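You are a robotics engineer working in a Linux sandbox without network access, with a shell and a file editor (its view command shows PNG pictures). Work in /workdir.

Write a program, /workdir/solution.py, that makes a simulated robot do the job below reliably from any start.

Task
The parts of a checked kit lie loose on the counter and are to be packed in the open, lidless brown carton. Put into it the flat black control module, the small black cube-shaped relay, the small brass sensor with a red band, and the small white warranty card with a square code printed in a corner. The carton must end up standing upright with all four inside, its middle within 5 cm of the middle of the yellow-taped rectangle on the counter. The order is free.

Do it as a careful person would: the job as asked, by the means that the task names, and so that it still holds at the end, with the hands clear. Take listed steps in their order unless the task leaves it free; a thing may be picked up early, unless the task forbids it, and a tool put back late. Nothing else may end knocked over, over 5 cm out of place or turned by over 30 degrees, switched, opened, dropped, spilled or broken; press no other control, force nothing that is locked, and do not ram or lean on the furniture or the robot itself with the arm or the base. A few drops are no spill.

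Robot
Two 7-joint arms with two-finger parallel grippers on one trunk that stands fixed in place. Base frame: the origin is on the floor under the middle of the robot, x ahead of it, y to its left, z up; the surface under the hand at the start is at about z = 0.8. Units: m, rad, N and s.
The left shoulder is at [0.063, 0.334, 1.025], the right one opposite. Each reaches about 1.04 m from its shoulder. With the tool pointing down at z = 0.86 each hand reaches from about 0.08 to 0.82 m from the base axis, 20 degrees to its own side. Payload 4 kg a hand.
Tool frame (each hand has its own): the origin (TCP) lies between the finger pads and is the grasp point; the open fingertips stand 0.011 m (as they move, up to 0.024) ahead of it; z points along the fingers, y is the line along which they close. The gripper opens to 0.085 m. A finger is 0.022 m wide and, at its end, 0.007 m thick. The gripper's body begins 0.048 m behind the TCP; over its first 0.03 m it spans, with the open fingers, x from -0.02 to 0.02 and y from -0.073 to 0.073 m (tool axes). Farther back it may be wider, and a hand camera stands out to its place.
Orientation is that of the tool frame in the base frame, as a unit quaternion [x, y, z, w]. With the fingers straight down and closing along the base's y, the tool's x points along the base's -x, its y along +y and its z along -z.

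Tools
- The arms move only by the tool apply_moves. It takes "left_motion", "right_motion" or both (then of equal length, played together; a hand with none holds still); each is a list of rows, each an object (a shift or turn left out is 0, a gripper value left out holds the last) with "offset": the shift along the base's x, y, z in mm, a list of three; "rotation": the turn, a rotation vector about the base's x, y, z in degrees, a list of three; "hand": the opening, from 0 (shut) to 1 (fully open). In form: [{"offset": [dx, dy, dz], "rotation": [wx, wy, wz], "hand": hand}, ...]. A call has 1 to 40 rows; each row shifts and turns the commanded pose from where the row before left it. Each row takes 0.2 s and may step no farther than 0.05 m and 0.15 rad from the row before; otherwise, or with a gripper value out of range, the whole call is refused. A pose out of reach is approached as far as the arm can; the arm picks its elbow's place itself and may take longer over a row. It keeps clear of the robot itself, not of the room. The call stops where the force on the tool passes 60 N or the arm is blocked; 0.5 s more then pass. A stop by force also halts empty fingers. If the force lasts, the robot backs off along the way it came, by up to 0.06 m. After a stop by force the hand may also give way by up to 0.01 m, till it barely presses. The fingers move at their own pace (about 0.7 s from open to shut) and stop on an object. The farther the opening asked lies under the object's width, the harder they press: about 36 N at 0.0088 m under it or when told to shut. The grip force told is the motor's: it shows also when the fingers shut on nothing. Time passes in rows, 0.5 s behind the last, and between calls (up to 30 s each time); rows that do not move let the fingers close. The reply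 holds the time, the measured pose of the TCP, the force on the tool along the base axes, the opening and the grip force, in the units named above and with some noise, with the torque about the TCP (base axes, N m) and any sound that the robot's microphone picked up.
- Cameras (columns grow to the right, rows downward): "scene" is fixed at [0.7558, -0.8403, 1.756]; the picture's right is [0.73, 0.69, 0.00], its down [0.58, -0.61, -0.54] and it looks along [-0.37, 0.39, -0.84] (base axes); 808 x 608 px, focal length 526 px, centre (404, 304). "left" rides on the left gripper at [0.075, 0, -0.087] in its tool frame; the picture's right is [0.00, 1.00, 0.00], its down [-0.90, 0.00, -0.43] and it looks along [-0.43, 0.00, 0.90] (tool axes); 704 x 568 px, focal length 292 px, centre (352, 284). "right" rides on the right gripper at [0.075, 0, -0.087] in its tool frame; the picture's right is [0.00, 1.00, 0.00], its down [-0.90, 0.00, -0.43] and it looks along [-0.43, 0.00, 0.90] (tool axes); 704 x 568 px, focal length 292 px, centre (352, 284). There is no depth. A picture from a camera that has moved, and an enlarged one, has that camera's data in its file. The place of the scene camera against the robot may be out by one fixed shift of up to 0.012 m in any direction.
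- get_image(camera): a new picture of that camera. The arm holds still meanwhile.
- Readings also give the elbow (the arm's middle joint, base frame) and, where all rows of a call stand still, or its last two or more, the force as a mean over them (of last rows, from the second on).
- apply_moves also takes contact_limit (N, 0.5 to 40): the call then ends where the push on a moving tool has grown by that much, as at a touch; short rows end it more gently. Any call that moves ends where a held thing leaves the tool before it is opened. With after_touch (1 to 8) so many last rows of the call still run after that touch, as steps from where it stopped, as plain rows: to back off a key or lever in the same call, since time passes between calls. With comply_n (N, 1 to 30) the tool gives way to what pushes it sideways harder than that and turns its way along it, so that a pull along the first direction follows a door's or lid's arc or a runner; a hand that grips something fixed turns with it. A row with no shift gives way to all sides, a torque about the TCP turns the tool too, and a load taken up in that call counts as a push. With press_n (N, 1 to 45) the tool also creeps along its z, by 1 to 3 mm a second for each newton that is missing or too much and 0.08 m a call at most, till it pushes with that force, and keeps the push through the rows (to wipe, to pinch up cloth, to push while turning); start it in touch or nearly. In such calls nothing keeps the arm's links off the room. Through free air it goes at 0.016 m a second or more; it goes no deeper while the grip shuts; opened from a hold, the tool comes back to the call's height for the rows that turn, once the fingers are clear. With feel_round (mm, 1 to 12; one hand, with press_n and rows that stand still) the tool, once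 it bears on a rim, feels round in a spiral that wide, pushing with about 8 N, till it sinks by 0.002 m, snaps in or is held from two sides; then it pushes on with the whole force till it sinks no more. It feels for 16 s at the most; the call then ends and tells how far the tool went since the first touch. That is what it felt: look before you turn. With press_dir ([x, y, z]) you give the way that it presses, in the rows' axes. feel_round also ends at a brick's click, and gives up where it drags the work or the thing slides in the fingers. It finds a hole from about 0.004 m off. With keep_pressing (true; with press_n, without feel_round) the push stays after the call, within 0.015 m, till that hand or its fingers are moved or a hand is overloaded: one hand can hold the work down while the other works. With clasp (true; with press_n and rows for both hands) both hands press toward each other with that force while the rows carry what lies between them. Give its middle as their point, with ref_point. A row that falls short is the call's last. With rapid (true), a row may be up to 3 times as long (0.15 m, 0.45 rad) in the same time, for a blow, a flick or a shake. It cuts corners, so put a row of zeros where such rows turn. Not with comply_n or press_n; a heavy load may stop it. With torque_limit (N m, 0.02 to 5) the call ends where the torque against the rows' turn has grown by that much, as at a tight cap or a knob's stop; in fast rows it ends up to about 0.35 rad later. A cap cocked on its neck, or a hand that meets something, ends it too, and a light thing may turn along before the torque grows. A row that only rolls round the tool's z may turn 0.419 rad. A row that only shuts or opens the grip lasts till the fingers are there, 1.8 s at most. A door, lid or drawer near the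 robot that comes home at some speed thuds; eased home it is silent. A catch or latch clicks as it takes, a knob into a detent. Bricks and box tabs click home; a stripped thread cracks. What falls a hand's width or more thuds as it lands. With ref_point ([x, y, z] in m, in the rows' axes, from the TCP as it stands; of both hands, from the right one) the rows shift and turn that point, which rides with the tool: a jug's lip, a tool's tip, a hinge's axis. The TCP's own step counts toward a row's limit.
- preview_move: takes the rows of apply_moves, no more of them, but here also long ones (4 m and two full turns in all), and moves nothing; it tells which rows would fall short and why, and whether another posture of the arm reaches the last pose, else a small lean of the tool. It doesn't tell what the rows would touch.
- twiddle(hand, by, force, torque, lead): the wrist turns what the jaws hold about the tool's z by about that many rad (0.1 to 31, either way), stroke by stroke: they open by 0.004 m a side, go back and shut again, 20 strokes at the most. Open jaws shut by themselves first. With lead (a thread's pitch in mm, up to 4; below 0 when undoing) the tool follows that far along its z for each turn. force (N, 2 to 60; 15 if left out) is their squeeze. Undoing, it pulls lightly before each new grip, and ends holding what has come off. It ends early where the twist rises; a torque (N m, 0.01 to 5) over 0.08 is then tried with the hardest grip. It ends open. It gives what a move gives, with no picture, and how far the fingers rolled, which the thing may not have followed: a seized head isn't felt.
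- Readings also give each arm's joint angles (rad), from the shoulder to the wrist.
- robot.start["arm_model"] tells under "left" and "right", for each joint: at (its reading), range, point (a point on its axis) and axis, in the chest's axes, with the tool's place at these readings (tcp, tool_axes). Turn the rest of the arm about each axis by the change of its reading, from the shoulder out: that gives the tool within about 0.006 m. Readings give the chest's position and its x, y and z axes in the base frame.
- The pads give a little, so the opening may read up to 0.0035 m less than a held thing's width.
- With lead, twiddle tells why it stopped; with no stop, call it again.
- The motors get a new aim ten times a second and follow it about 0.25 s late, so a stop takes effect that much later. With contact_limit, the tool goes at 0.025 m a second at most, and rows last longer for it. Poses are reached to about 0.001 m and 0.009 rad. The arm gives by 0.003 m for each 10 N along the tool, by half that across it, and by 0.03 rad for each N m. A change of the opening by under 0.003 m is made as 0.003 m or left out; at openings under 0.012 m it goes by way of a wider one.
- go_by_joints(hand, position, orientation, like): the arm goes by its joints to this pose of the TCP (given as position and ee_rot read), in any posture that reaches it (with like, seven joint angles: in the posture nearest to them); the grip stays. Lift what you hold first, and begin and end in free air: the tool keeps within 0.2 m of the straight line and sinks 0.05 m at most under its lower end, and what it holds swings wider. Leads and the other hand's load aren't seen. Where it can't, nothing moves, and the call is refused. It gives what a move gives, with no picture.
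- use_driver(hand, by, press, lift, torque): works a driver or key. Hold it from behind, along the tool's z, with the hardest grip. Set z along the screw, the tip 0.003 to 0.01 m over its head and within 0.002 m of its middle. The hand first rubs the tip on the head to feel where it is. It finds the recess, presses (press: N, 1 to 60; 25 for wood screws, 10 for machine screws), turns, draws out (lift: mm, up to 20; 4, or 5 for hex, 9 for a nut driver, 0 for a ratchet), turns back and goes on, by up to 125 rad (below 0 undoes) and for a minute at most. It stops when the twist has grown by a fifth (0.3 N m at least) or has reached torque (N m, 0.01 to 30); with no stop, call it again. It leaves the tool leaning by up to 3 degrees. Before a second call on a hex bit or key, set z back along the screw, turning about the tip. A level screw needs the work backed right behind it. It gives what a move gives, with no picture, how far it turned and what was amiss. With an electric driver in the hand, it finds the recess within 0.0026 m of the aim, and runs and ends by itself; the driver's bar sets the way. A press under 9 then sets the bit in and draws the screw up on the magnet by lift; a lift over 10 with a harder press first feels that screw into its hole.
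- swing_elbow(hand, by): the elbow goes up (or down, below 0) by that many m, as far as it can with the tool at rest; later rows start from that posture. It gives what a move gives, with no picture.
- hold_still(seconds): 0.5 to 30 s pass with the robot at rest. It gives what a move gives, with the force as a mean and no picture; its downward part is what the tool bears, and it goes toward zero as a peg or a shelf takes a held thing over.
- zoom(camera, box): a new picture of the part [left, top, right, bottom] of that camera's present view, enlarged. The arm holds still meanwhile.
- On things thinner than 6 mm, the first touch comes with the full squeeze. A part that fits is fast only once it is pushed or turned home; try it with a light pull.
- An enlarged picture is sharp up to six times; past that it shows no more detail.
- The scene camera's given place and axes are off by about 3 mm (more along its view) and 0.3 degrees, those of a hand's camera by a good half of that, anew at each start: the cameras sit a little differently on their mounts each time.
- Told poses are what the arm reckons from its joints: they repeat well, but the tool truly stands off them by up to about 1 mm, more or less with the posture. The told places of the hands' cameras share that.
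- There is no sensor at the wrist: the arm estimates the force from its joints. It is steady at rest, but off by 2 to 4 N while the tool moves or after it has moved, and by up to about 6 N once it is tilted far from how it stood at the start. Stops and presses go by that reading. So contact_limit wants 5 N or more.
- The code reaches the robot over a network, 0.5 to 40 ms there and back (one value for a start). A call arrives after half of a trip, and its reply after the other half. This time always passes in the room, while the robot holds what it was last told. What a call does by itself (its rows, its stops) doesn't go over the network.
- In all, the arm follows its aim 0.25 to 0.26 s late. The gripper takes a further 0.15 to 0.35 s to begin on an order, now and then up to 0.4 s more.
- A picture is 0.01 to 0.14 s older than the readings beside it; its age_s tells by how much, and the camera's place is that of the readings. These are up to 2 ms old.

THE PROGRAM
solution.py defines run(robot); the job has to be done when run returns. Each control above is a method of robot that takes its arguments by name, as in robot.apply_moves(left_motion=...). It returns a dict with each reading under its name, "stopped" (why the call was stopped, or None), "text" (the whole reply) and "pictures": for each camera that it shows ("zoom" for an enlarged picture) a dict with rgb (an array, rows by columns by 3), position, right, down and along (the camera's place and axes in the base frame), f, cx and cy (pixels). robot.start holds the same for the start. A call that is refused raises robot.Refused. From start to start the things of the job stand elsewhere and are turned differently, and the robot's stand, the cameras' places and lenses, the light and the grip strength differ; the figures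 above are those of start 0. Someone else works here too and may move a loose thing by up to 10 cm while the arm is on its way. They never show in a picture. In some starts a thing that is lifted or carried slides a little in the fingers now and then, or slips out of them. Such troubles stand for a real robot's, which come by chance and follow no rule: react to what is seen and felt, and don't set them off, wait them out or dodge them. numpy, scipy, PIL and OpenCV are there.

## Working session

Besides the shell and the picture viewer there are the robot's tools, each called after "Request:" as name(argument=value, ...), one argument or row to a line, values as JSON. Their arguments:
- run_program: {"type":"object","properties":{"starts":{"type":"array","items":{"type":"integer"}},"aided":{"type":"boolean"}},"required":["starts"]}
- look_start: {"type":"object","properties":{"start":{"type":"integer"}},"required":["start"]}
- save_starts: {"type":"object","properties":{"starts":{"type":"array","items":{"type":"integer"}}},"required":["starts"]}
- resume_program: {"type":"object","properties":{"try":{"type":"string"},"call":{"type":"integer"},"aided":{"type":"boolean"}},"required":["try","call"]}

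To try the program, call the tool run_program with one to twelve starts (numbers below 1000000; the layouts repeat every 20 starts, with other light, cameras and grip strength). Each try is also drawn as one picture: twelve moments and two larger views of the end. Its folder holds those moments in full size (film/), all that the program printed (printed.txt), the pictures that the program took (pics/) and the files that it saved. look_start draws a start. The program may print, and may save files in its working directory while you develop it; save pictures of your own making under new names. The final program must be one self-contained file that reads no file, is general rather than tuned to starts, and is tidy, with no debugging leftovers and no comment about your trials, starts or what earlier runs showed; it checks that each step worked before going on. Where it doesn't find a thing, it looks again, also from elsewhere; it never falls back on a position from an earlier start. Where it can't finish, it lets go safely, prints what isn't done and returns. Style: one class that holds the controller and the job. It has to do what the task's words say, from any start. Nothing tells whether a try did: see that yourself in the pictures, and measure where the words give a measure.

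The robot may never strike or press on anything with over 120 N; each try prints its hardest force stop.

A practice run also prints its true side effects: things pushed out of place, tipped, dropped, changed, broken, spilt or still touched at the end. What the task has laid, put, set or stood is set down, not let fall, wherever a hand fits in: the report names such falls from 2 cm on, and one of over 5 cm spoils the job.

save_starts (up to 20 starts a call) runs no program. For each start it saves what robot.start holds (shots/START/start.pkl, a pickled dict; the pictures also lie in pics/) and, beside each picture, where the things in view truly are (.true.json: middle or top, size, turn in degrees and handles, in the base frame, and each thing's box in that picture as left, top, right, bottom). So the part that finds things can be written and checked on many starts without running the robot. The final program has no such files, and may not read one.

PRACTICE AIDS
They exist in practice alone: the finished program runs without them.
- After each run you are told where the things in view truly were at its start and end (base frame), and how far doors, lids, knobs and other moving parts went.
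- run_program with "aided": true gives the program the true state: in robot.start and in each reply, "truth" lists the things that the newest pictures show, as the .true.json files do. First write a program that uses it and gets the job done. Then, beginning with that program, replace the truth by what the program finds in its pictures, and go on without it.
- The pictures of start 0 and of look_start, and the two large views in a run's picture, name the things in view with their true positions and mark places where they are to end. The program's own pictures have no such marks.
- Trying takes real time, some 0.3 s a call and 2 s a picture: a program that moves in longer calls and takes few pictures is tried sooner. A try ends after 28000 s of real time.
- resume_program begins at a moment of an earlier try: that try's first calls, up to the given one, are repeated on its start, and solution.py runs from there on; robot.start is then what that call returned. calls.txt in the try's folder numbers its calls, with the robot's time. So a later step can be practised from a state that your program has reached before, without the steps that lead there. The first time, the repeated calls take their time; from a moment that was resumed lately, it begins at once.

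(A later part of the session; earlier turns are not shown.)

Request:
run_program(
  starts=[220,221,222,223,224,225,226,227,228,229],
)

```text
start 220: the program ran to its end; ended at 299 s after 156 calls; force stops 0; side effects: none; picture: runs/016_start220/film.png
truly, at the start (base frame, m): control module M 4108 middle [0.313, -0.124, 0.813], turned -33.0 degrees; open carton middle [0.385, -0.428, 0.844], turned -178.0 degrees; relay middle [0.326, -0.305, 0.813], turned -95.0 degrees; temperature sensor middle [0.508, -0.586, 0.809], turned 94.0 degrees; warranty card middle [0.37, -0.63, 0.8], its own corners [[0.313, -0.6, 0.8], [0.36, -0.694, 0.8], [0.427, -0.66, 0.8], [0.38, -0.566, 0.8]], 100% lying open; packing area top [0.595, -0.61, 0.8], turned -90.0 degrees; right catch middle [0.598, 0.042, 0.844], turned to 0.0 degrees (shut 0.0, open 110.0); cable lug middle [0.575, -0.067, 0.812], turned 69.0 degrees; cable lug middle [0.56, -0.096, 0.811], turned -95.0 degrees; cable lug middle [0.561, -0.09, 0.808], turned -27.0 degrees; cable lug middle [0.572, -0.122, 0.815], turned 172.0 degrees; cable lug middle [0.601, -0.089, 0.815], turned 156.0 degrees; cable lug middle [0.586, -0.083, 0.807], turned -44.0 degrees; cable lug middle [0.566, -0.098, 0.804], turned -139.0 degrees; cable lug middle [0.568, -0.111, 0.807], turned 96.0 degrees; cable lug middle [0.615, -0.077, 0.806], turned -7.0 degrees
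truly, at the end (base frame, m): control module M 4108 middle [0.596, -0.629, 0.817], turned 0.0 degrees; open carton middle [0.595, -0.609, 0.844], turned -90.0 degrees; relay middle [0.569, -0.556, 0.817], turned 90.0 degrees; temperature sensor middle [0.624, -0.554, 0.813], turned -90.0 degrees; warranty card middle [0.6, -0.629, 0.83], its own corners [[0.563, -0.576, 0.83], [0.562, -0.681, 0.83], [0.637, -0.681, 0.83], [0.638, -0.576, 0.83]], 100% lying open; packing area top [0.595, -0.61, 0.8], turned -90.0 degrees; weighing tub middle [0.74, -0.55, 0.843], turned -90.0 degrees; organiser lid middle [0.502, 0.337, 0.884], turned to 147.0 degrees (shut 0.0, open 140.0); goods-in pad middle [0.595, -0.82, 0.804], turned 180.0 degrees; mailer tuck flap middle [0.725, -0.799, 0.838], turned to 0.5 degrees (shut -17.0, open 90.0); open organiser middle [0.36, 0.338, 0.821], turned -90.0 degrees; mailer tab middle [0.722, -0.82, 0.85], turned to 0.0 degrees (shut 0.0, open 150.0); tub of nuts middle [0.85, -0.59, 0.843], turned -90.0 degrees; test button middle [0.824, -0.418, 0.855], slid to -0.0 (shut 0.0, open 0.003); marker pen middle [0.7, -0.32, 0.809], turned -85.0 degrees; left catch middle [0.276, 0.414, 0.83], turned to 110.0 degrees (shut 0.0, open 110.0)
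truly, parts that move: right catch turns from 0 (shut) to 110 (open) degrees: 0 at the start, 0 to 110 on the way, 110 at the end; organiser lid turns from 0 (shut) to 140 (open) degrees: 147 at the start, 147 to 147 on the way, 147 at the end; right catch turns from 0 (shut) to 110 (open) degrees: 110 at the start, 110 to 110 on the way, 110 at the end; left catch turns from 0 (shut) to 110 (open) degrees: 110 at the start, 110 to 110 on the way, 110 at the end; left catch turns from 0 (shut) to 110 (open) degrees: 0 at the start, 0 to 0 on the way, 0 at the end; box lid turns from 0 (shut) to 125 (open) degrees: -0 at the start, -0 to -0 on the way, -0 at the end; organiser lid turns from 0 (shut) to 140 (open) degrees: -0 at the start, -0 to -0 on the way, -0 at the end; right catch turns from 0 (shut) to 110 (open) degrees: 0 at the start, 0 to 0 on the way, 0 at the end
All four are in the carton, and it stands in the rectangle.

start 221: the program ran to its end; ended at 341 s after 193 calls; force stops 0; side effects: none; picture: runs/016_start221/film.png
truly, at the start (base frame, m): control module M 4108 middle [0.344, -0.153, 0.813], turned -170.0 degrees; open carton middle [0.524, -0.247, 0.844], turned -84.0 degrees; relay middle [0.662, -0.337, 0.813], turned -125.0 degrees; temperature sensor middle [0.722, -0.53, 0.809], turned -20.0 degrees; warranty card middle [0.42, -0.58, 0.8], its own corners [[0.363, -0.55, 0.8], [0.41, -0.644, 0.8], [0.477, -0.61, 0.8], [0.43, -0.516, 0.8]], 100% lying open; packing area top [0.645, -0.56, 0.8], turned -90.0 degrees; cable lug middle [0.61, -0.046, 0.811], turned -95.0 degrees; cable lug middle [0.611, -0.04, 0.808], turned -27.0 degrees; cable lug middle [0.622, -0.072, 0.815], turned 172.0 degrees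; cable lug middle [0.625, -0.017, 0.812], turned 69.0 degrees; cable lug middle [0.618, -0.061, 0.807], turned 96.0 degrees; cable lug middle [0.616, -0.048, 0.804], turned -139.0 degrees; cable lug middle [0.629, -0.064, 0.807], turned 95.0 degrees; cable lug middle [0.636, -0.033, 0.807], turned -44.0 degrees; cable lug middle [0.639, -0.071, 0.811], turned 127.0 degrees; cable lug middle [0.646, -0.067, 0.804], turned -63.0 degrees
truly, at the end (base frame, m): control module M 4108 middle [0.651, -0.581, 0.817], turned -180.0 degrees; open carton middle [0.644, -0.559, 0.844], turned -90.0 degrees; relay middle [0.618, -0.518, 0.817], turned -179.0 degrees; temperature sensor middle [0.674, -0.51, 0.813], turned -89.0 degrees; warranty card middle [0.653, -0.579, 0.83], its own corners [[0.616, -0.527, 0.83], [0.615, -0.632, 0.83], [0.69, -0.632, 0.83], [0.691, -0.527, 0.83]], 100% lying open; packing area top [0.645, -0.56, 0.8], turned -90.0 degrees; weighing tub middle [0.79, -0.5, 0.843], turned -90.0 degrees; organiser lid middle [0.552, 0.387, 0.884], turned to 147.0 degrees (shut 0.0, open 140.0); goods-in pad middle [0.645, -0.77, 0.804], turned 180.0 degrees; mailer tab middle [0.772, -0.77, 0.85], turned to 0.0 degrees (shut 0.0, open 150.0); open organiser middle [0.41, 0.388, 0.821], turned -90.0 degrees; tub of nuts middle [0.9, -0.54, 0.843], turned -90.0 degrees; test button middle [0.874, -0.368, 0.855], slid to -0.0 (shut 0.0, open 0.003); marker pen middle [0.75, -0.27, 0.809], turned -85.0 degrees; tester power switch middle [0.869, -0.324, 0.867], turned to 0.0 degrees (shut 0.0, open 44.0); mailer lid middle [0.858, -0.75, 0.862], turned to -0.0 degrees (shut 0.0, open 125.0)
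truly, parts that move: organiser lid turns from 0 (shut) to 140 (open) degrees: 147 at the start, 147 to 147 on the way, 147 at the end; left catch turns from 0 (shut) to 110 (open) degrees: 0 at the start, 0 to 110 on the way, 0 at the end; right catch turns from 0 (shut) to 110 (open) degrees: 0 at the start, 0 to 110 on the way, 0 at the end; box lid turns from 0 (shut) to 125 (open) degrees: -0 at the start, -0 to -0 on the way, -0 at the end; mailer tab turns from 0 (shut) to 150 (open) degrees: 0 at the start, 0 to 0 on the way, 0 at the end; mailer lid turns from 0 (shut) to 125 (open) degrees: -0 at the start, -0 to -0 on the way, -0 at the end; mailer tuck flap turns from -17 (shut) to 90 (open) degrees: 0.5 at the start, 0.5 to 0.5 on the way, 0.5 at the end; test button slides from 0 (shut) to 3 (open) mm: -0 at the start, -0 to -0 on the way, -0 at the end
Setback: the sensor slipped out of the jaws.
Setback: the fingers met something on their way to the sensor.
All four are in the carton, and it stands in the rectangle.

start 222: the program ran to its end; ended at 286 s after 156 calls; force stops 0; side effects: none; picture: runs/016_start222/film.png
truly, at the start (base frame, m): control module M 4108 middle [0.291, -0.395, 0.813], turned -168.0 degrees; open carton middle [0.472, -0.413, 0.844], turned 166.0 degrees; relay middle [0.434, -0.194, 0.813], turned -148.0 degrees; temperature sensor middle [0.485, -0.549, 0.809], turned 103.0 degrees; warranty card middle [0.37, -0.63, 0.8], its own corners [[0.313, -0.6, 0.8], [0.36, -0.694, 0.8], [0.427, -0.66, 0.8], [0.38, -0.566, 0.8]], 100% lying open; packing area top [0.595, -0.61, 0.8], turned -90.0 degrees; right catch middle [0.598, 0.042, 0.844], turned to 0.0 degrees (shut 0.0, open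 110.0); cable lug middle [0.575, -0.067, 0.812], turned 69.0 degrees; cable lug middle [0.56, -0.096, 0.811], turned -95.0 degrees; cable lug middle [0.561, -0.09, 0.808], turned -27.0 degrees; cable lug middle [0.586, -0.083, 0.807], turned -44.0 degrees; cable lug middle [0.601, -0.089, 0.815], turned 156.0 degrees; cable lug middle [0.615, -0.077, 0.806], turned -7.0 degrees; cable lug middle [0.566, -0.098, 0.804], turned -139.0 degrees; organiser lid middle [0.662, 0.127, 0.845], turned to -0.0 degrees (shut 0.0, open 140.0); cable lug middle [0.572, -0.121, 0.815], turned 172.0 degrees
truly, at the end (base frame, m): control module M 4108 middle [0.594, -0.63, 0.817], turned 0.0 degrees; open carton middle [0.595, -0.61, 0.844], turned 90.0 degrees; relay middle [0.565, -0.555, 0.817], turned 90.0 degrees; temperature sensor middle [0.615, -0.557, 0.813], turned 94.0 degrees; warranty card middle [0.602, -0.63, 0.83], its own corners [[0.565, -0.577, 0.83], [0.564, -0.682, 0.83], [0.639, -0.683, 0.83], [0.64, -0.578, 0.83]], 100% lying open; packing area top [0.595, -0.61, 0.8], turned -90.0 degrees; weighing tub middle [0.74, -0.55, 0.843], turned -90.0 degrees; organiser lid middle [0.502, 0.337, 0.884], turned to 147.0 degrees (shut 0.0, open 140.0); goods-in pad middle [0.595, -0.82, 0.804], turned 180.0 degrees; mailer tuck flap middle [0.725, -0.799, 0.838], turned to 0.5 degrees (shut -17.0, open 90.0); open organiser middle [0.36, 0.338, 0.821], turned -90.0 degrees; mailer tab middle [0.722, -0.82, 0.85], turned to 0.0 degrees (shut 0.0, open 150.0); right catch middle [0.274, 0.264, 0.83], turned to 110.0 degrees (shut 0.0, open 110.0); tub of nuts middle [0.85, -0.59, 0.843], turned -90.0 degrees; test button middle [0.824, -0.418, 0.855], slid to -0.0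 (shut 0.0, open 0.003); marker pen middle [0.7, -0.32, 0.809], turned -85.0 degrees
truly, parts that move: right catch turns from 0 (shut) to 110 (open) degrees: 0 at the start, 0 to 110 on the way, 110 at the end; organiser lid turns from 0 (shut) to 140 (open) degrees: -0 at the start, -0 to 147 on the way, 147 at the end; organiser lid turns from 0 (shut) to 140 (open) degrees: 147 at the start, 147 to 147 on the way, 147 at the end; left catch turns from 0 (shut) to 110 (open) degrees: 110 at the start, 110 to 110 on the way, 110 at the end; left catch turns from 0 (shut) to 110 (open) degrees: 0 at the start, 0 to 0 on the way, 0 at the end; box lid turns from 0 (shut) to 125 (open) degrees: -0 at the start, -0 to -0 on the way, -0 at the end; calculator point key slides from 0 (shut) to 2 (open) mm: -0 at the start, -0 to -0 on the way, -0 at the end; organiser lid turns from 0 (shut) to 140 (open) degrees: -0 at the start, -0 to -0 on the way, -0 at the end
All four are in the carton, and it stands in the rectangle.

start 223: the program ran to its end; ended at 279 s after 153 calls; force stops 0; side effects: none; picture: runs/016_start223/film.png
truly, at the start (base frame, m): control module M 4108 middle [0.428, -0.027, 0.813], turned -124.0 degrees; open carton middle [0.45, -0.34, 0.844], turned 92.0 degrees; relay middle [0.682, -0.347, 0.813], turned -3.0 degrees; temperature sensor middle [0.607, -0.218, 0.809], turned -111.0 degrees; warranty card middle [0.47, -0.63, 0.8], its own corners [[0.413, -0.6, 0.8], [0.46, -0.694, 0.8], [0.527, -0.66, 0.8], [0.48, -0.566, 0.8]], 100% lying open; packing area top [0.695, -0.61, 0.8], turned -90.0 degrees; cable lug middle [0.66, -0.096, 0.811], turned -95.0 degrees; cable lug middle [0.661, -0.09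, 0.808], turned -27.0 degrees; cable lug middle [0.675, -0.067, 0.812], turned 69.0 degrees; right catch middle [0.698, 0.042, 0.844], turned to 0.0 degrees (shut 0.0, open 110.0); cable lug middle [0.672, -0.121, 0.815], turned 172.0 degrees; cable lug middle [0.666, -0.098, 0.804], turned -139.0 degrees; cable lug middle [0.668, -0.111, 0.807], turned 96.0 degrees; cable lug middle [0.686, -0.083, 0.807], turned -44.0 degrees; cable lug middle [0.679, -0.114, 0.807], turned 95.0 degrees; cable lug middle [0.701, -0.089, 0.815], turned 156.0 degrees
truly, at the end (base frame, m): control module M 4108 middle [0.697, -0.632, 0.817], turned -180.0 degrees; open carton middle [0.695, -0.611, 0.844], turned 90.0 degrees; relay middle [0.669, -0.559, 0.817], turned 90.0 degrees; temperature sensor middle [0.724, -0.557, 0.813], turned -91.0 degrees; warranty card middle [0.701, -0.629, 0.83], its own corners [[0.664, -0.576, 0.829], [0.663, -0.681, 0.83], [0.738, -0.682, 0.83], [0.739, -0.577, 0.83]], 100% lying open; packing area top [0.695, -0.61, 0.8], turned -90.0 degrees; weighing tub middle [0.84, -0.55, 0.843], turned -90.0 degrees; goods-in pad middle [0.695, -0.82, 0.804], turned 180.0 degrees; right catch middle [0.374, 0.264, 0.83], turned to 110.0 degrees (shut 0.0, open 110.0); organiser lid middle [0.602, 0.337, 0.884], turned to 147.0 degrees (shut 0.0, open 140.0); mailer tab middle [0.822, -0.82, 0.85], turned to 0.0 degrees (shut 0.0, open 150.0); open organiser middle [0.46, 0.338, 0.821], turned -90.0 degrees; tub of nuts middle [0.95, -0.59, 0.843], turned -90.0 degrees; test button middle [0.924, -0.418, 0.855], slid to -0.0 (shut 0.0, open 0.003); marker pen middle [0.8, -0.32, 0.809], turned -85.0 degrees; tester power switch middle [0.919, -0.374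, 0.867], turned to 0.0 degrees (shut 0.0, open 44.0)
truly, parts that move: right catch turns from 0 (shut) to 110 (open) degrees: 0 at the start, 0 to 110 on the way, 110 at the end; organiser lid turns from 0 (shut) to 140 (open) degrees: 147 at the start, -0 to 147 on the way, 147 at the end; box lid turns from 0 (shut) to 125 (open) degrees: -0 at the start, -0 to -0 on the way, -0 at the end; left catch turns from 0 (shut) to 110 (open) degrees: 0 at the start, 0 to 110 on the way, 0 at the end; mailer tab turns from 0 (shut) to 150 (open) degrees: 0 at the start, 0 to 0 on the way, 0 at the end; mailer lid turns from 0 (shut) to 125 (open) degrees: -0 at the start, -0 to -0 on the way, -0 at the end; mailer tuck flap turns from -17 (shut) to 90 (open) degrees: 0.5 at the start, 0.5 to 0.5 on the way, 0.5 at the end; test button slides from 0 (shut) to 3 (open) mm: -0 at the start, -0 to -0 on the way, -0 at the end
All four are in the carton, and it stands in the rectangle.

start 224: the program ran to its end; ended at 303 s after 158 calls; force stops 0; side effects: none; picture: runs/016_start224/film.png
truly, at the start (base frame, m): control module M 4108 middle [0.341, -0.153, 0.813], turned 75.0 degrees; open carton middle [0.557, -0.375, 0.844], turned -15.0 degrees; relay middle [0.639, -0.178, 0.813], turned 170.0 degrees; temperature sensor middle [0.655, -0.588, 0.809], turned -61.0 degrees; warranty card middle [0.42, -0.63, 0.8], its own corners [[0.363, -0.6, 0.8], [0.41, -0.694, 0.8], [0.477, -0.66, 0.8], [0.43, -0.566, 0.8]], 100% lying open; packing area top [0.645, -0.61, 0.8], turned -90.0 degrees; cable lug middle [0.611, -0.09, 0.808], turned -27.0 degrees; cable lug middle [0.61, -0.096, 0.811], turned -95.0 degrees; right catch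 middle [0.648, 0.042, 0.844], turned to 0.0 degrees (shut 0.0, open 110.0); cable lug middle [0.625, -0.067, 0.812], turned 69.0 degrees; cable lug middle [0.616, -0.098, 0.804], turned -139.0 degrees; cable lug middle [0.618, -0.111, 0.807], turned 96.0 degrees; cable lug middle [0.622, -0.122, 0.815], turned 172.0 degrees; cable lug middle [0.636, -0.083, 0.807], turned -44.0 degrees; cable lug middle [0.629, -0.114, 0.807], turned 95.0 degrees; right catch middle [0.324, 0.264, 0.83], turned to 110.0 degrees (shut 0.0, open 110.0)
truly, at the end (base frame, m): control module M 4108 middle [0.645, -0.631, 0.817], turned 0.0 degrees; open carton middle [0.644, -0.612, 0.844], turned -90.0 degrees; relay middle [0.617, -0.557, 0.817], turned 90.0 degrees; temperature sensor middle [0.674, -0.559, 0.813], turned -91.0 degrees; warranty card middle [0.655, -0.632, 0.83], its own corners [[0.619, -0.579, 0.83], [0.616, -0.684, 0.83], [0.691, -0.686, 0.83], [0.694, -0.581, 0.83]], 100% lying open; packing area top [0.645, -0.61, 0.8], turned -90.0 degrees; weighing tub middle [0.79, -0.55, 0.843], turned -90.0 degrees; organiser lid middle [0.552, 0.337, 0.884], turned to 147.0 degrees (shut 0.0, open 140.0); goods-in pad middle [0.645, -0.82, 0.804], turned 180.0 degrees; right catch middle [0.324, 0.264, 0.83], turned to 110.0 degrees (shut 0.0, open 110.0); mailer tuck flap middle [0.775, -0.799, 0.838], turned to 0.5 degrees (shut -17.0, open 90.0); open organiser middle [0.41, 0.338, 0.821], turned -90.0 degrees; mailer tab middle [0.772, -0.82, 0.85], turned to 0.0 degrees (shut 0.0, open 150.0); tub of nuts middle [0.9, -0.59, 0.843], turned -90.0 degrees; test button middle [0.874, -0.418, 0.855], slid to -0.0 (shut 0.0, open 0.003); marker pen middle [0.75, -0.32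, 0.809], turned -85.0 degrees
truly, parts that move: right catch turns from 0 (shut) to 110 (open) degrees: 0 at the start, 0 to 0 on the way, 0 at the end; right catch turns from 0 (shut) to 110 (open) degrees: 110 at the start, 110 to 110 on the way, 110 at the end; organiser lid turns from 0 (shut) to 140 (open) degrees: 147 at the start, -0 to 147 on the way, 147 at the end; right catch turns from 0 (shut) to 110 (open) degrees: 110 at the start, 0 to 110 on the way, 110 at the end; left catch turns from 0 (shut) to 110 (open) degrees: 0 at the start, 0 to 110 on the way, 0 at the end; box lid turns from 0 (shut) to 125 (open) degrees: -0 at the start, -0 to -0 on the way, -0 at the end; mailer tab turns from 0 (shut) to 150 (open) degrees: 0 at the start, 0 to 0 on the way, 0 at the end; mailer tuck flap turns from -17 (shut) to 90 (open) degrees: 0.5 at the start, 0.5 to 0.5 on the way, 0.5 at the end
All four are in the carton, and it stands in the rectangle.

start 225: the program ran to its end; ended at 279 s after 155 calls; force stops 0; side effects: none; picture: runs/016_start225/film.png
truly, at the start (base frame, m): control module M 4108 middle [0.557, -0.177, 0.813], turned 160.0 degrees; open carton middle [0.544, -0.367, 0.844], turned -93.0 degrees; relay middle [0.699, -0.458, 0.813], turned -109.0 degrees; temperature sensor middle [0.733, -0.533, 0.809], turned 106.0 degrees; warranty card middle [0.47, -0.63, 0.8], its own corners [[0.413, -0.6, 0.8], [0.46, -0.694, 0.8], [0.527, -0.66, 0.8], [0.48, -0.566, 0.8]], 100% lying open; packing area top [0.695, -0.61, 0.8], turned -90.0 degrees; cable lug middle [0.66, -0.096, 0.811], turned -95.0 degrees; cable lug middle [0.661, -0.09, 0.808], turned -27.0 degrees; cable lug middle [0.675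, -0.067, 0.812], turned 69.0 degrees; right catch middle [0.698, 0.042, 0.844], turned to 0.0 degrees (shut 0.0, open 110.0); cable lug middle [0.672, -0.122, 0.815], turned 172.0 degrees; cable lug middle [0.666, -0.098, 0.804], turned -139.0 degrees; cable lug middle [0.668, -0.111, 0.807], turned 96.0 degrees; cable lug middle [0.686, -0.083, 0.807], turned -44.0 degrees; cable lug middle [0.679, -0.114, 0.807], turned 95.0 degrees; cable lug middle [0.701, -0.089, 0.815], turned 156.0 degrees
truly, at the end (base frame, m): control module M 4108 middle [0.693, -0.631, 0.817], turned 180.0 degrees; open carton middle [0.694, -0.61, 0.844], turned -90.0 degrees; relay middle [0.668, -0.556, 0.817], turned -89.0 degrees; temperature sensor middle [0.717, -0.554, 0.813], turned 92.0 degrees; warranty card middle [0.717, -0.633, 0.83], its own corners [[0.679, -0.581, 0.83], [0.68, -0.686, 0.83], [0.755, -0.685, 0.83], [0.754, -0.58, 0.83]], 100% lying open; packing area top [0.695, -0.61, 0.8], turned -90.0 degrees; weighing tub middle [0.84, -0.55, 0.843], turned -90.0 degrees; goods-in pad middle [0.695, -0.82, 0.804], turned 180.0 degrees; right catch middle [0.374, 0.264, 0.83], turned to 110.0 degrees (shut 0.0, open 110.0); mailer tuck flap middle [0.825, -0.799, 0.838], turned to 0.5 degrees (shut -17.0, open 90.0); organiser lid middle [0.602, 0.337, 0.884], turned to 147.0 degrees (shut 0.0, open 140.0); mailer tab middle [0.822, -0.82, 0.85], turned to 0.0 degrees (shut 0.0, open 150.0); open organiser middle [0.46, 0.338, 0.821], turned -90.0 degrees; tub of nuts middle [0.95, -0.59, 0.843], turned -90.0 degrees; test button middle [0.924, -0.418, 0.855], slid to -0.0 (shut 0.0, open 0.003); marker pen middle [0.8, -0.32, 0.809], turned -85.0 degrees
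truly, parts that move: right catch turns from 0 (shut) to 110 (open) degrees: 0 at the start, 0 to 110 on the way, 110 at the end; organiser lid turns from 0 (shut) to 140 (open) degrees: 147 at the start, -0 to 147 on the way, 147 at the end; left catch turns from 0 (shut) to 110 (open) degrees: 0 at the start, 0 to 110 on the way, 0 at the end; mailer tab turns from 0 (shut) to 150 (open) degrees: 0 at the start, 0 to 0 on the way, 0 at the end; mailer tuck flap turns from -17 (shut) to 90 (open) degrees: 0.5 at the start, 0.5 to 0.5 on the way, 0.5 at the end; mailer lid turns from 0 (shut) to 125 (open) degrees: -0 at the start, -0 to -0 on the way, -0 at the end; test button slides from 0 (shut) to 3 (open) mm: -0 at the start, -0 to -0 on the way, -0 at the end; tester power switch turns from 0 (shut) to 44 (open) degrees: 0 at the start, 0 to 0 on the way, 0 at the end
All four are in the carton, and it stands in the rectangle.

start 226: the program ran to its end; ended at 285 s after 159 calls; force stops 0; side effects: none; picture: runs/016_start226/film.png
truly, at the start (base frame, m): control module M 4108 middle [0.416, -0.157, 0.813], turned -23.0 degrees; open carton middle [0.336, -0.406, 0.844], turned -99.0 degrees; relay middle [0.527, -0.187, 0.813], turned -124.0 degrees; temperature sensor middle [0.604, -0.373, 0.809], turned -46.0 degrees; warranty card middle [0.37, -0.63, 0.8], its own corners [[0.313, -0.6, 0.8], [0.36, -0.694, 0.8], [0.427, -0.66, 0.8], [0.38, -0.566, 0.8]], 100% lying open; packing area top [0.595, -0.61, 0.8], turned -90.0 degrees; right catch middle [0.598, 0.042, 0.844], turned to 0.0 degrees (shut 0.0, open 110.0); cable lug middle [0.575, -0.067, 0.812], turned 69.0 degrees; cable lug middle [0.56, -0.096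, 0.811], turned -95.0 degrees; cable lug middle [0.561, -0.09, 0.808], turned -27.0 degrees; cable lug middle [0.572, -0.122, 0.815], turned 172.0 degrees; cable lug middle [0.586, -0.083, 0.807], turned -44.0 degrees; cable lug middle [0.566, -0.098, 0.804], turned -139.0 degrees; cable lug middle [0.568, -0.111, 0.807], turned 96.0 degrees; cable lug middle [0.601, -0.089, 0.815], turned 156.0 degrees; cable lug middle [0.579, -0.114, 0.807], turned 95.0 degrees
truly, at the end (base frame, m): control module M 4108 middle [0.597, -0.63, 0.817], turned 0.0 degrees; open carton middle [0.595, -0.611, 0.844], turned -90.0 degrees; relay middle [0.568, -0.557, 0.817], turned -89.0 degrees; temperature sensor middle [0.627, -0.554, 0.813], turned -90.0 degrees; warranty card middle [0.601, -0.63, 0.83], its own corners [[0.564, -0.578, 0.83], [0.563, -0.683, 0.83], [0.638, -0.683, 0.83], [0.639, -0.578, 0.83]], 100% lying open; packing area top [0.595, -0.61, 0.8], turned -90.0 degrees; weighing tub middle [0.74, -0.55, 0.843], turned -90.0 degrees; organiser lid middle [0.502, 0.337, 0.884], turned to 147.0 degrees (shut 0.0, open 140.0); goods-in pad middle [0.595, -0.82, 0.804], turned 180.0 degrees; mailer tuck flap middle [0.725, -0.799, 0.838], turned to 0.5 degrees (shut -17.0, open 90.0); mailer tab middle [0.722, -0.82, 0.85], turned to 0.0 degrees (shut 0.0, open 150.0); open organiser middle [0.36, 0.338, 0.821], turned -90.0 degrees; tub of nuts middle [0.85, -0.59, 0.843], turned -90.0 degrees; right catch middle [0.274, 0.264, 0.83], turned to 110.0 degrees (shut 0.0, open 110.0); test button middle [0.824, -0.418, 0.855], slid to -0.0 (shut 0.0, open 0.003); marker pen middle [0.7, -0.32, 0.809], turned -85.0 degrees
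truly, parts that move: right catch turns from 0 (shut) to 110 (open) degrees: 0 at the start, 0 to 110 on the way, 110 at the end; organiser lid turns from 0 (shut) to 140 (open) degrees: 147 at the start, 147 to 147 on the way, 147 at the end; left catch turns from 0 (shut) to 110 (open) degrees: 110 at the start, 110 to 110 on the way, 110 at the end; left catch turns from 0 (shut) to 110 (open) degrees: 0 at the start, 0 to 0 on the way, 0 at the end; box lid turns from 0 (shut) to 125 (open) degrees: -0 at the start, -0 to -0 on the way, -0 at the end; calculator plus key slides from 0 (shut) to 2 (open) mm: -0 at the start, -0 to -0 on the way, -0 at the end; calculator point key slides from 0 (shut) to 2 (open) mm: -0 at the start, -0 to -0 on the way, -0 at the end; calculator minus key slides from 0 (shut) to 2 (open) mm: -0 at the start, -0 to -0 on the way, -0 at the end
All four are in the carton, and it stands in the rectangle.

start 227: the program ran to its end; ended at 298 s after 159 calls; force stops 0; side effects: none; picture: runs/016_start227/film.png
truly, at the start (base frame, m): control module M 4108 middle [0.327, -0.106, 0.813], turned 148.0 degrees; open carton middle [0.402, -0.383, 0.844], turned 177.0 degrees; relay middle [0.478, -0.139, 0.813], turned 94.0 degrees; temperature sensor middle [0.641, -0.42, 0.809], turned 33.0 degrees; warranty card middle [0.37, -0.63, 0.8], its own corners [[0.313, -0.6, 0.8], [0.36, -0.694, 0.8], [0.427, -0.66, 0.8], [0.38, -0.566, 0.8]], 100% lying open; packing area top [0.595, -0.61, 0.8], turned -90.0 degrees; right catch middle [0.598, 0.042, 0.844], turned to 0.0 degrees (shut 0.0, open 110.0); cable lug middle [0.56, -0.096, 0.811], turned -95.0 degrees; cable lug middle [0.561, -0.09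, 0.808], turned -27.0 degrees; cable lug middle [0.575, -0.067, 0.812], turned 69.0 degrees; cable lug middle [0.572, -0.121, 0.815], turned 172.0 degrees; cable lug middle [0.566, -0.098, 0.804], turned -139.0 degrees; cable lug middle [0.568, -0.111, 0.807], turned 96.0 degrees; cable lug middle [0.586, -0.083, 0.807], turned -44.0 degrees; cable lug middle [0.579, -0.114, 0.807], turned 95.0 degrees; cable lug middle [0.601, -0.089, 0.815], turned 156.0 degrees
truly, at the end (base frame, m): control module M 4108 middle [0.593, -0.626, 0.817], turned 0.0 degrees; open carton middle [0.594, -0.61, 0.844], turned 90.0 degrees; relay middle [0.568, -0.555, 0.817], turned 90.0 degrees; temperature sensor middle [0.623, -0.554, 0.813], turned -89.0 degrees; warranty card middle [0.602, -0.63, 0.83], its own corners [[0.566, -0.577, 0.83], [0.564, -0.682, 0.83], [0.639, -0.683, 0.83], [0.641, -0.578, 0.83]], 100% lying open; packing area top [0.595, -0.61, 0.8], turned -90.0 degrees; weighing tub middle [0.74, -0.55, 0.843], turned -90.0 degrees; organiser lid middle [0.502, 0.337, 0.884], turned to 147.0 degrees (shut 0.0, open 140.0); goods-in pad middle [0.595, -0.82, 0.804], turned 180.0 degrees; mailer tuck flap middle [0.725, -0.799, 0.838], turned to 0.5 degrees (shut -17.0, open 90.0); open organiser middle [0.36, 0.338, 0.821], turned -90.0 degrees; mailer tab middle [0.722, -0.82, 0.85], turned to 0.0 degrees (shut 0.0, open 150.0); right catch middle [0.274, 0.264, 0.83], turned to 110.0 degrees (shut 0.0, open 110.0); tub of nuts middle [0.85, -0.59, 0.843], turned -90.0 degrees; test button middle [0.824, -0.418, 0.855], slid to -0.0 (shut 0.0, open 0.003); marker pen middle [0.7, -0.32, 0.809], turned -85.0 degrees
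truly, parts that move: right catch turns from 0 (shut) to 110 (open) degrees: 0 at the start, 0 to 110 on the way, 110 at the end; organiser lid turns from 0 (shut) to 140 (open) degrees: 147 at the start, 147 to 147 on the way, 147 at the end; left catch turns from 0 (shut) to 110 (open) degrees: 110 at the start, 110 to 110 on the way, 110 at the end; left catch turns from 0 (shut) to 110 (open) degrees: 0 at the start, 0 to 0 on the way, 0 at the end; box lid turns from 0 (shut) to 125 (open) degrees: -0 at the start, -0 to -0 on the way, -0 at the end; calculator plus key slides from 0 (shut) to 2 (open) mm: -0 at the start, -0 to -0 on the way, -0 at the end; calculator point key slides from 0 (shut) to 2 (open) mm: -0 at the start, -0 to -0 on the way, -0 at the end; calculator minus key slides from 0 (shut) to 2 (open) mm: -0 at the start, -0 to -0 on the way, -0 at the end
All four are in the carton, and it stands in the rectangle.

start 228: the program ran to its end; ended at 291 s after 153 calls; force stops 0; side effects: none; picture: runs/016_start228/film.png
truly, at the start (base frame, m): control module M 4108 middle [0.478, 0.037, 0.813], turned -69.0 degrees; open carton middle [0.516, -0.314, 0.844], turned 1.0 degrees; relay middle [0.555, -0.068, 0.813], turned 20.0 degrees; temperature sensor middle [0.744, -0.228, 0.809], turned -172.0 degrees; warranty card middle [0.47, -0.58, 0.8], its own corners [[0.413, -0.55, 0.8], [0.46, -0.644, 0.8], [0.527, -0.61, 0.8], [0.48, -0.516, 0.8]], 100% lying open; packing area top [0.695, -0.56, 0.8], turned -90.0 degrees; cable lug middle [0.66, -0.046, 0.811], turned -95.0 degrees; cable lug middle [0.661, -0.04, 0.808], turned -27.0 degrees; cable lug middle [0.675, -0.017, 0.812], turned 69.0 degrees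; cable lug middle [0.672, -0.072, 0.815], turned 172.0 degrees; cable lug middle [0.668, -0.061, 0.807], turned 96.0 degrees; cable lug middle [0.666, -0.048, 0.804], turned -139.0 degrees; cable lug middle [0.679, -0.064, 0.807], turned 95.0 degrees; cable lug middle [0.686, -0.033, 0.807], turned -44.0 degrees; cable lug middle [0.689, -0.071, 0.811], turned 127.0 degrees; right catch middle [0.698, 0.092, 0.844], turned to 0.0 degrees (shut 0.0, open 110.0)
truly, at the end (base frame, m): control module M 4108 middle [0.697, -0.581, 0.817], turned -1.0 degrees; open carton middle [0.697, -0.562, 0.844], turned 89.0 degrees; relay middle [0.67, -0.51, 0.817], turned 93.0 degrees; temperature sensor middle [0.73, -0.508, 0.813], turned -91.0 degrees; warranty card middle [0.72, -0.585, 0.83], its own corners [[0.682, -0.533, 0.83], [0.683, -0.638, 0.83], [0.758, -0.637, 0.83], [0.757, -0.532, 0.83]], 100% lying open; packing area top [0.695, -0.56, 0.8], turned -90.0 degrees; weighing tub middle [0.84, -0.5, 0.843], turned -90.0 degrees; goods-in pad middle [0.695, -0.77, 0.804], turned 180.0 degrees; right catch middle [0.374, 0.314, 0.83], turned to 110.0 degrees (shut 0.0, open 110.0); mailer tuck flap middle [0.825, -0.749, 0.838], turned to 0.5 degrees (shut -17.0, open 90.0); mailer tab middle [0.822, -0.77, 0.85], turned to 0.0 degrees (shut 0.0, open 150.0); tub of nuts middle [0.95, -0.54, 0.843], turned -90.0 degrees; organiser lid middle [0.602, 0.387, 0.884], turned to 147.0 degrees (shut 0.0, open 140.0); test button middle [0.924, -0.368, 0.855], slid to -0.0 (shut 0.0, open 0.003); marker pen middle [0.8, -0.27, 0.809], turned -85.0 degrees; open organiser middle [0.46, 0.388, 0.821], turned -90.0 degrees
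truly, parts that move: right catch turns from 0 (shut) to 110 (open) degrees: 0 at the start, 0 to 110 on the way, 110 at the end; organiser lid turns from 0 (shut) to 140 (open) degrees: 147 at the start, 147 to 147 on the way, 147 at the end; left catch turns from 0 (shut) to 110 (open) degrees: 0 at the start, 0 to 110 on the way, 0 at the end; mailer tab turns from 0 (shut) to 150 (open) degrees: 0 at the start, 0 to 0 on the way, 0 at the end; mailer tuck flap turns from -17 (shut) to 90 (open) degrees: 0.5 at the start, 0.5 to 0.5 on the way, 0.5 at the end; mailer lid turns from 0 (shut) to 125 (open) degrees: -0 at the start, -0 to -0 on the way, -0 at the end; test button slides from 0 (shut) to 3 (open) mm: -0 at the start, -0 to -0 on the way, -0 at the end; tester power switch turns from 0 (shut) to 44 (open) degrees: 0 at the start, 0 to 0 on the way, 0 at the end
All four are in the carton, and it stands in the rectangle.

start 229: the program ran to its end; ended at 278 s after 153 calls; force stops 0; side effects: none; picture: runs/016_start229/film.png
truly, at the start (base frame, m): control module M 4108 middle [0.36, -0.073, 0.813], turned -160.0 degrees; open carton middle [0.389, -0.481, 0.844], turned 87.0 degrees; relay middle [0.516, -0.239, 0.813], turned -63.0 degrees; temperature sensor middle [0.729, -0.522, 0.809], turned 169.0 degrees; warranty card middle [0.37, -0.68, 0.8], its own corners [[0.313, -0.65, 0.8], [0.36, -0.744, 0.8], [0.427, -0.71, 0.8], [0.38, -0.616, 0.8]], 100% lying open; packing area top [0.595, -0.66, 0.8], turned -90.0 degrees; right catch middle [0.598, -0.008, 0.844], turned to 0.0 degrees (shut 0.0, open 110.0); cable lug middle [0.575, -0.117, 0.812], turned 69.0 degrees; cable lug middle [0.56, -0.146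, 0.811], turned -95.0 degrees; cable lug middle [0.561, -0.14, 0.808], turned -27.0 degrees; cable lug middle [0.586, -0.133, 0.807], turned -44.0 degrees; cable lug middle [0.566, -0.148, 0.804], turned -139.0 degrees; cable lug middle [0.572, -0.172, 0.815], turned 172.0 degrees; cable lug middle [0.568, -0.161, 0.807], turned 96.0 degrees; cable lug middle [0.601, -0.139, 0.815], turned 156.0 degrees; cable lug middle [0.579, -0.164, 0.807], turned 95.0 degrees
truly, at the end (base frame, m): control module M 4108 middle [0.594, -0.68, 0.817], turned -180.0 degrees; open carton middle [0.595, -0.66, 0.844], turned 90.0 degrees; relay middle [0.567, -0.607, 0.817], turned -90.0 degrees; temperature sensor middle [0.623, -0.595, 0.813], turned -92.0 degrees; warranty card middle [0.601, -0.681, 0.83], its own corners [[0.564, -0.628, 0.83], [0.562, -0.733, 0.83], [0.637, -0.734, 0.83], [0.639, -0.629, 0.83]], 100% lying open; packing area top [0.595, -0.66, 0.8], turned -90.0 degrees; weighing tub middle [0.74, -0.6, 0.843], turned -90.0 degrees; organiser lid middle [0.502, 0.287, 0.884], turned to 147.0 degrees (shut 0.0, open 140.0); goods-in pad middle [0.595, -0.87, 0.804], turned 180.0 degrees; open organiser middle [0.36, 0.288, 0.821], turned -90.0 degrees; mailer tab middle [0.722, -0.87, 0.85], turned to 0.0 degrees (shut 0.0, open 150.0); tub of nuts middle [0.85, -0.64, 0.843], turned -90.0 degrees; test button middle [0.824, -0.468, 0.855], slid to -0.0 (shut 0.0, open 0.003); marker pen middle [0.7, -0.37, 0.809], turned -85.0 degrees; right catch middle [0.274, 0.214, 0.83], turned to 110.0 degrees (shut 0.0, open 110.0); tester power switch middle [0.819, -0.424, 0.867], turned to 0.0 degrees (shut 0.0, open 44.0)
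truly, parts that move: right catch turns from 0 (shut) to 110 (open) degrees: 0 at the start, 0 to 110 on the way, 110 at the end; organiser lid turns from 0 (shut) to 140 (open) degrees: 147 at the start, 147 to 147 on the way, 147 at the end; box lid turns from 0 (shut) to 125 (open) degrees: -0 at the start, -0 to -0 on the way, -0 at the end; left catch turns from 0 (shut) to 110 (open) degrees: 0 at the start, 0 to 0 on the way, 0 at the end; calculator equals key slides from 0 (shut) to 2 (open) mm: -0 at the start, -0 to -0 on the way, -0 at the end; calculator plus key slides from 0 (shut) to 2 (open) mm: -0 at the start, -0 to -0 on the way, -0 at the end; calculator point key slides from 0 (shut) to 2 (open) mm: -0 at the start, -0 to -0 on the way, -0 at the end; calculator minus key slides from 0 (shut) to 2 (open) mm: -0 at the start, -0 to -0 on the way, -0 at the end
All four are in the carton, and it stands in the rectangle.
```

View /workdir/runs/016_start221/film.png

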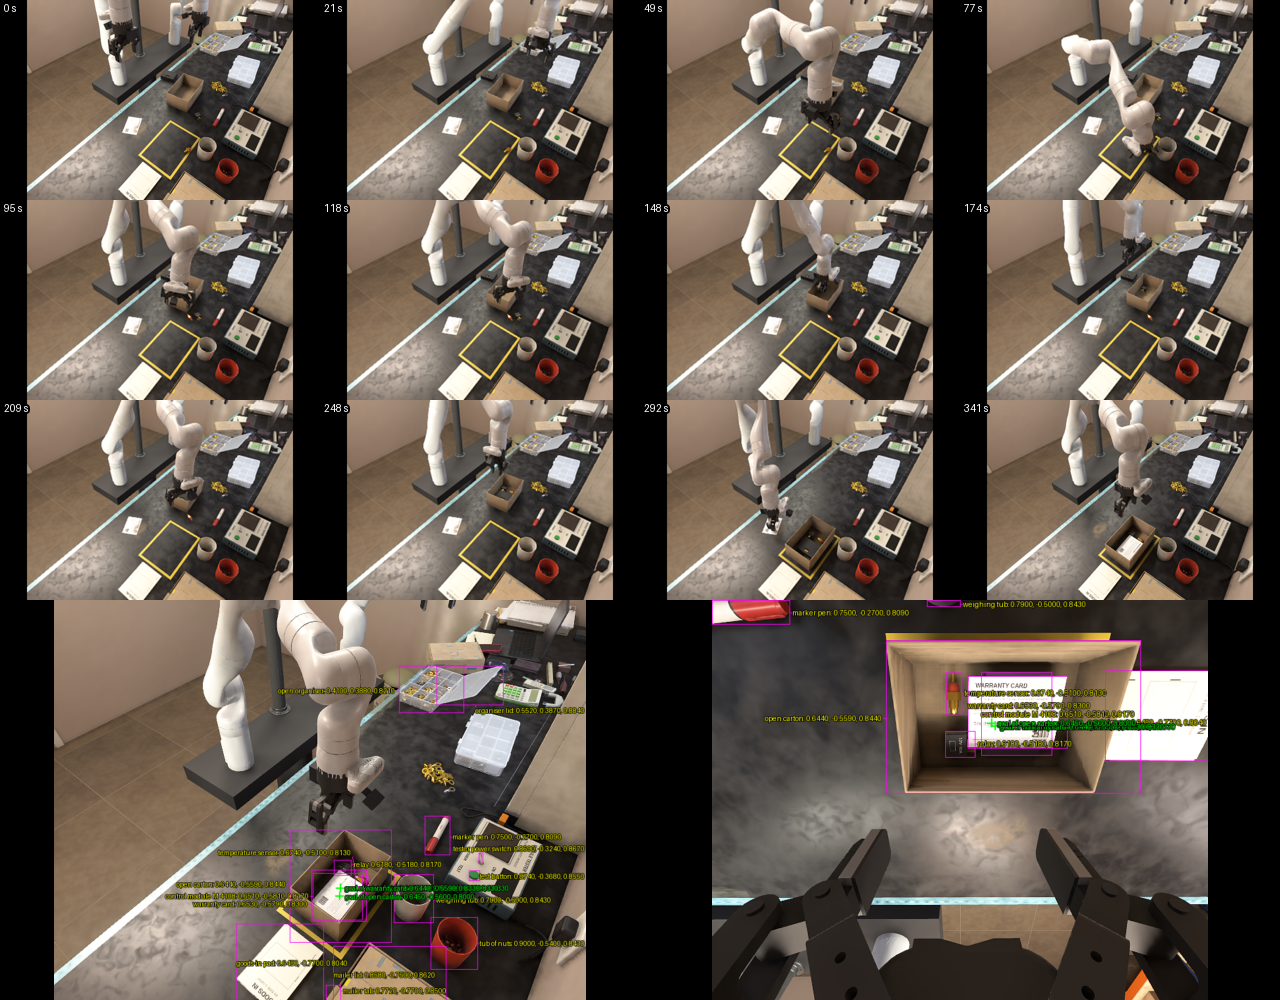

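```bash
cd /workdir && cp solution.py dev/final_v2.py && cat runs/016_start221/printed.txt && sed -n 1,75p runs/016_start221/calls.txt | cut -c1-200
```

```text
Setback: the sensor slipped out of the jaws.
Setback: the fingers met something on their way to the sensor.
All four are in the carton, and it stands in the rectangle.
1 4.9 s apply_moves
2 8.6 s apply_moves
3 8.6 s get_image
4 10.6 s apply_moves
5 10.6 s get_image
6 12.5 s apply_moves
7 12.6 s get_image
8 14.9 s apply_moves
9 14.9 s get_image
10 16.9 s apply_moves
11 16.9 s get_image
12 18.8 s apply_moves
13 18.8 s get_image
14 20.8 s apply_moves
15 20.8 s get_image
16 22.7 s apply_moves
17 22.7 s get_image
18 25.1 s apply_moves
19 25.1 s get_image
20 27.0 s apply_moves
21 28.1 s apply_moves
22 30.4 s go_by_joints
23 31.5 s apply_moves
24 31.6 s get_image
25 42.1 s apply_moves
26 42.1 s get_image
27 48.6 s apply_moves
28 48.7 s get_image
29 65.3 s apply_moves
30 65.3 s get_image
31 66.9 s apply_moves
32 66.9 s get_image
33 68.4 s apply_moves
34 68.4 s get_image
35 70.9 s apply_moves
36 74.4 s apply_moves
37 74.5 s get_image
38 76.9 s apply_moves
39 78.2 s apply_moves
40 80.3 s apply_moves
41 82.3 s apply_moves
42 83.0 s apply_moves
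43 84.3 s apply_moves
44 88.0 s apply_moves
45 88.0 s get_image
46 89.4 s apply_moves
47 89.4 s get_image
48 94.8 s apply_moves
49 94.8 s get_image
50 96.6 s apply_moves
51 96.7 s get_image
52 98.3 s apply_moves
53 98.3 s get_image
54 101.7 s apply_moves
55 105.2 s apply_moves
56 105.2 s get_image
57 107.4 s apply_moves
58 109.7 s apply_moves
59 111.6 s apply_moves
60 111.6 s get_image
61 113.0 s apply_moves
62 113.0 s get_image
63 117.8 s apply_moves
64 117.8 s get_image
65 119.5 s apply_moves
66 119.5 s get_image
67 121.1 s apply_moves
68 121.1 s get_image
69 125.5 s apply_moves
70 129.0 s apply_moves
71 129.0 s get_image
72 131.4 s apply_moves
73 133.2 s apply_moves
74 135.3 s apply_moves
75 138.6 s apply_moves
```

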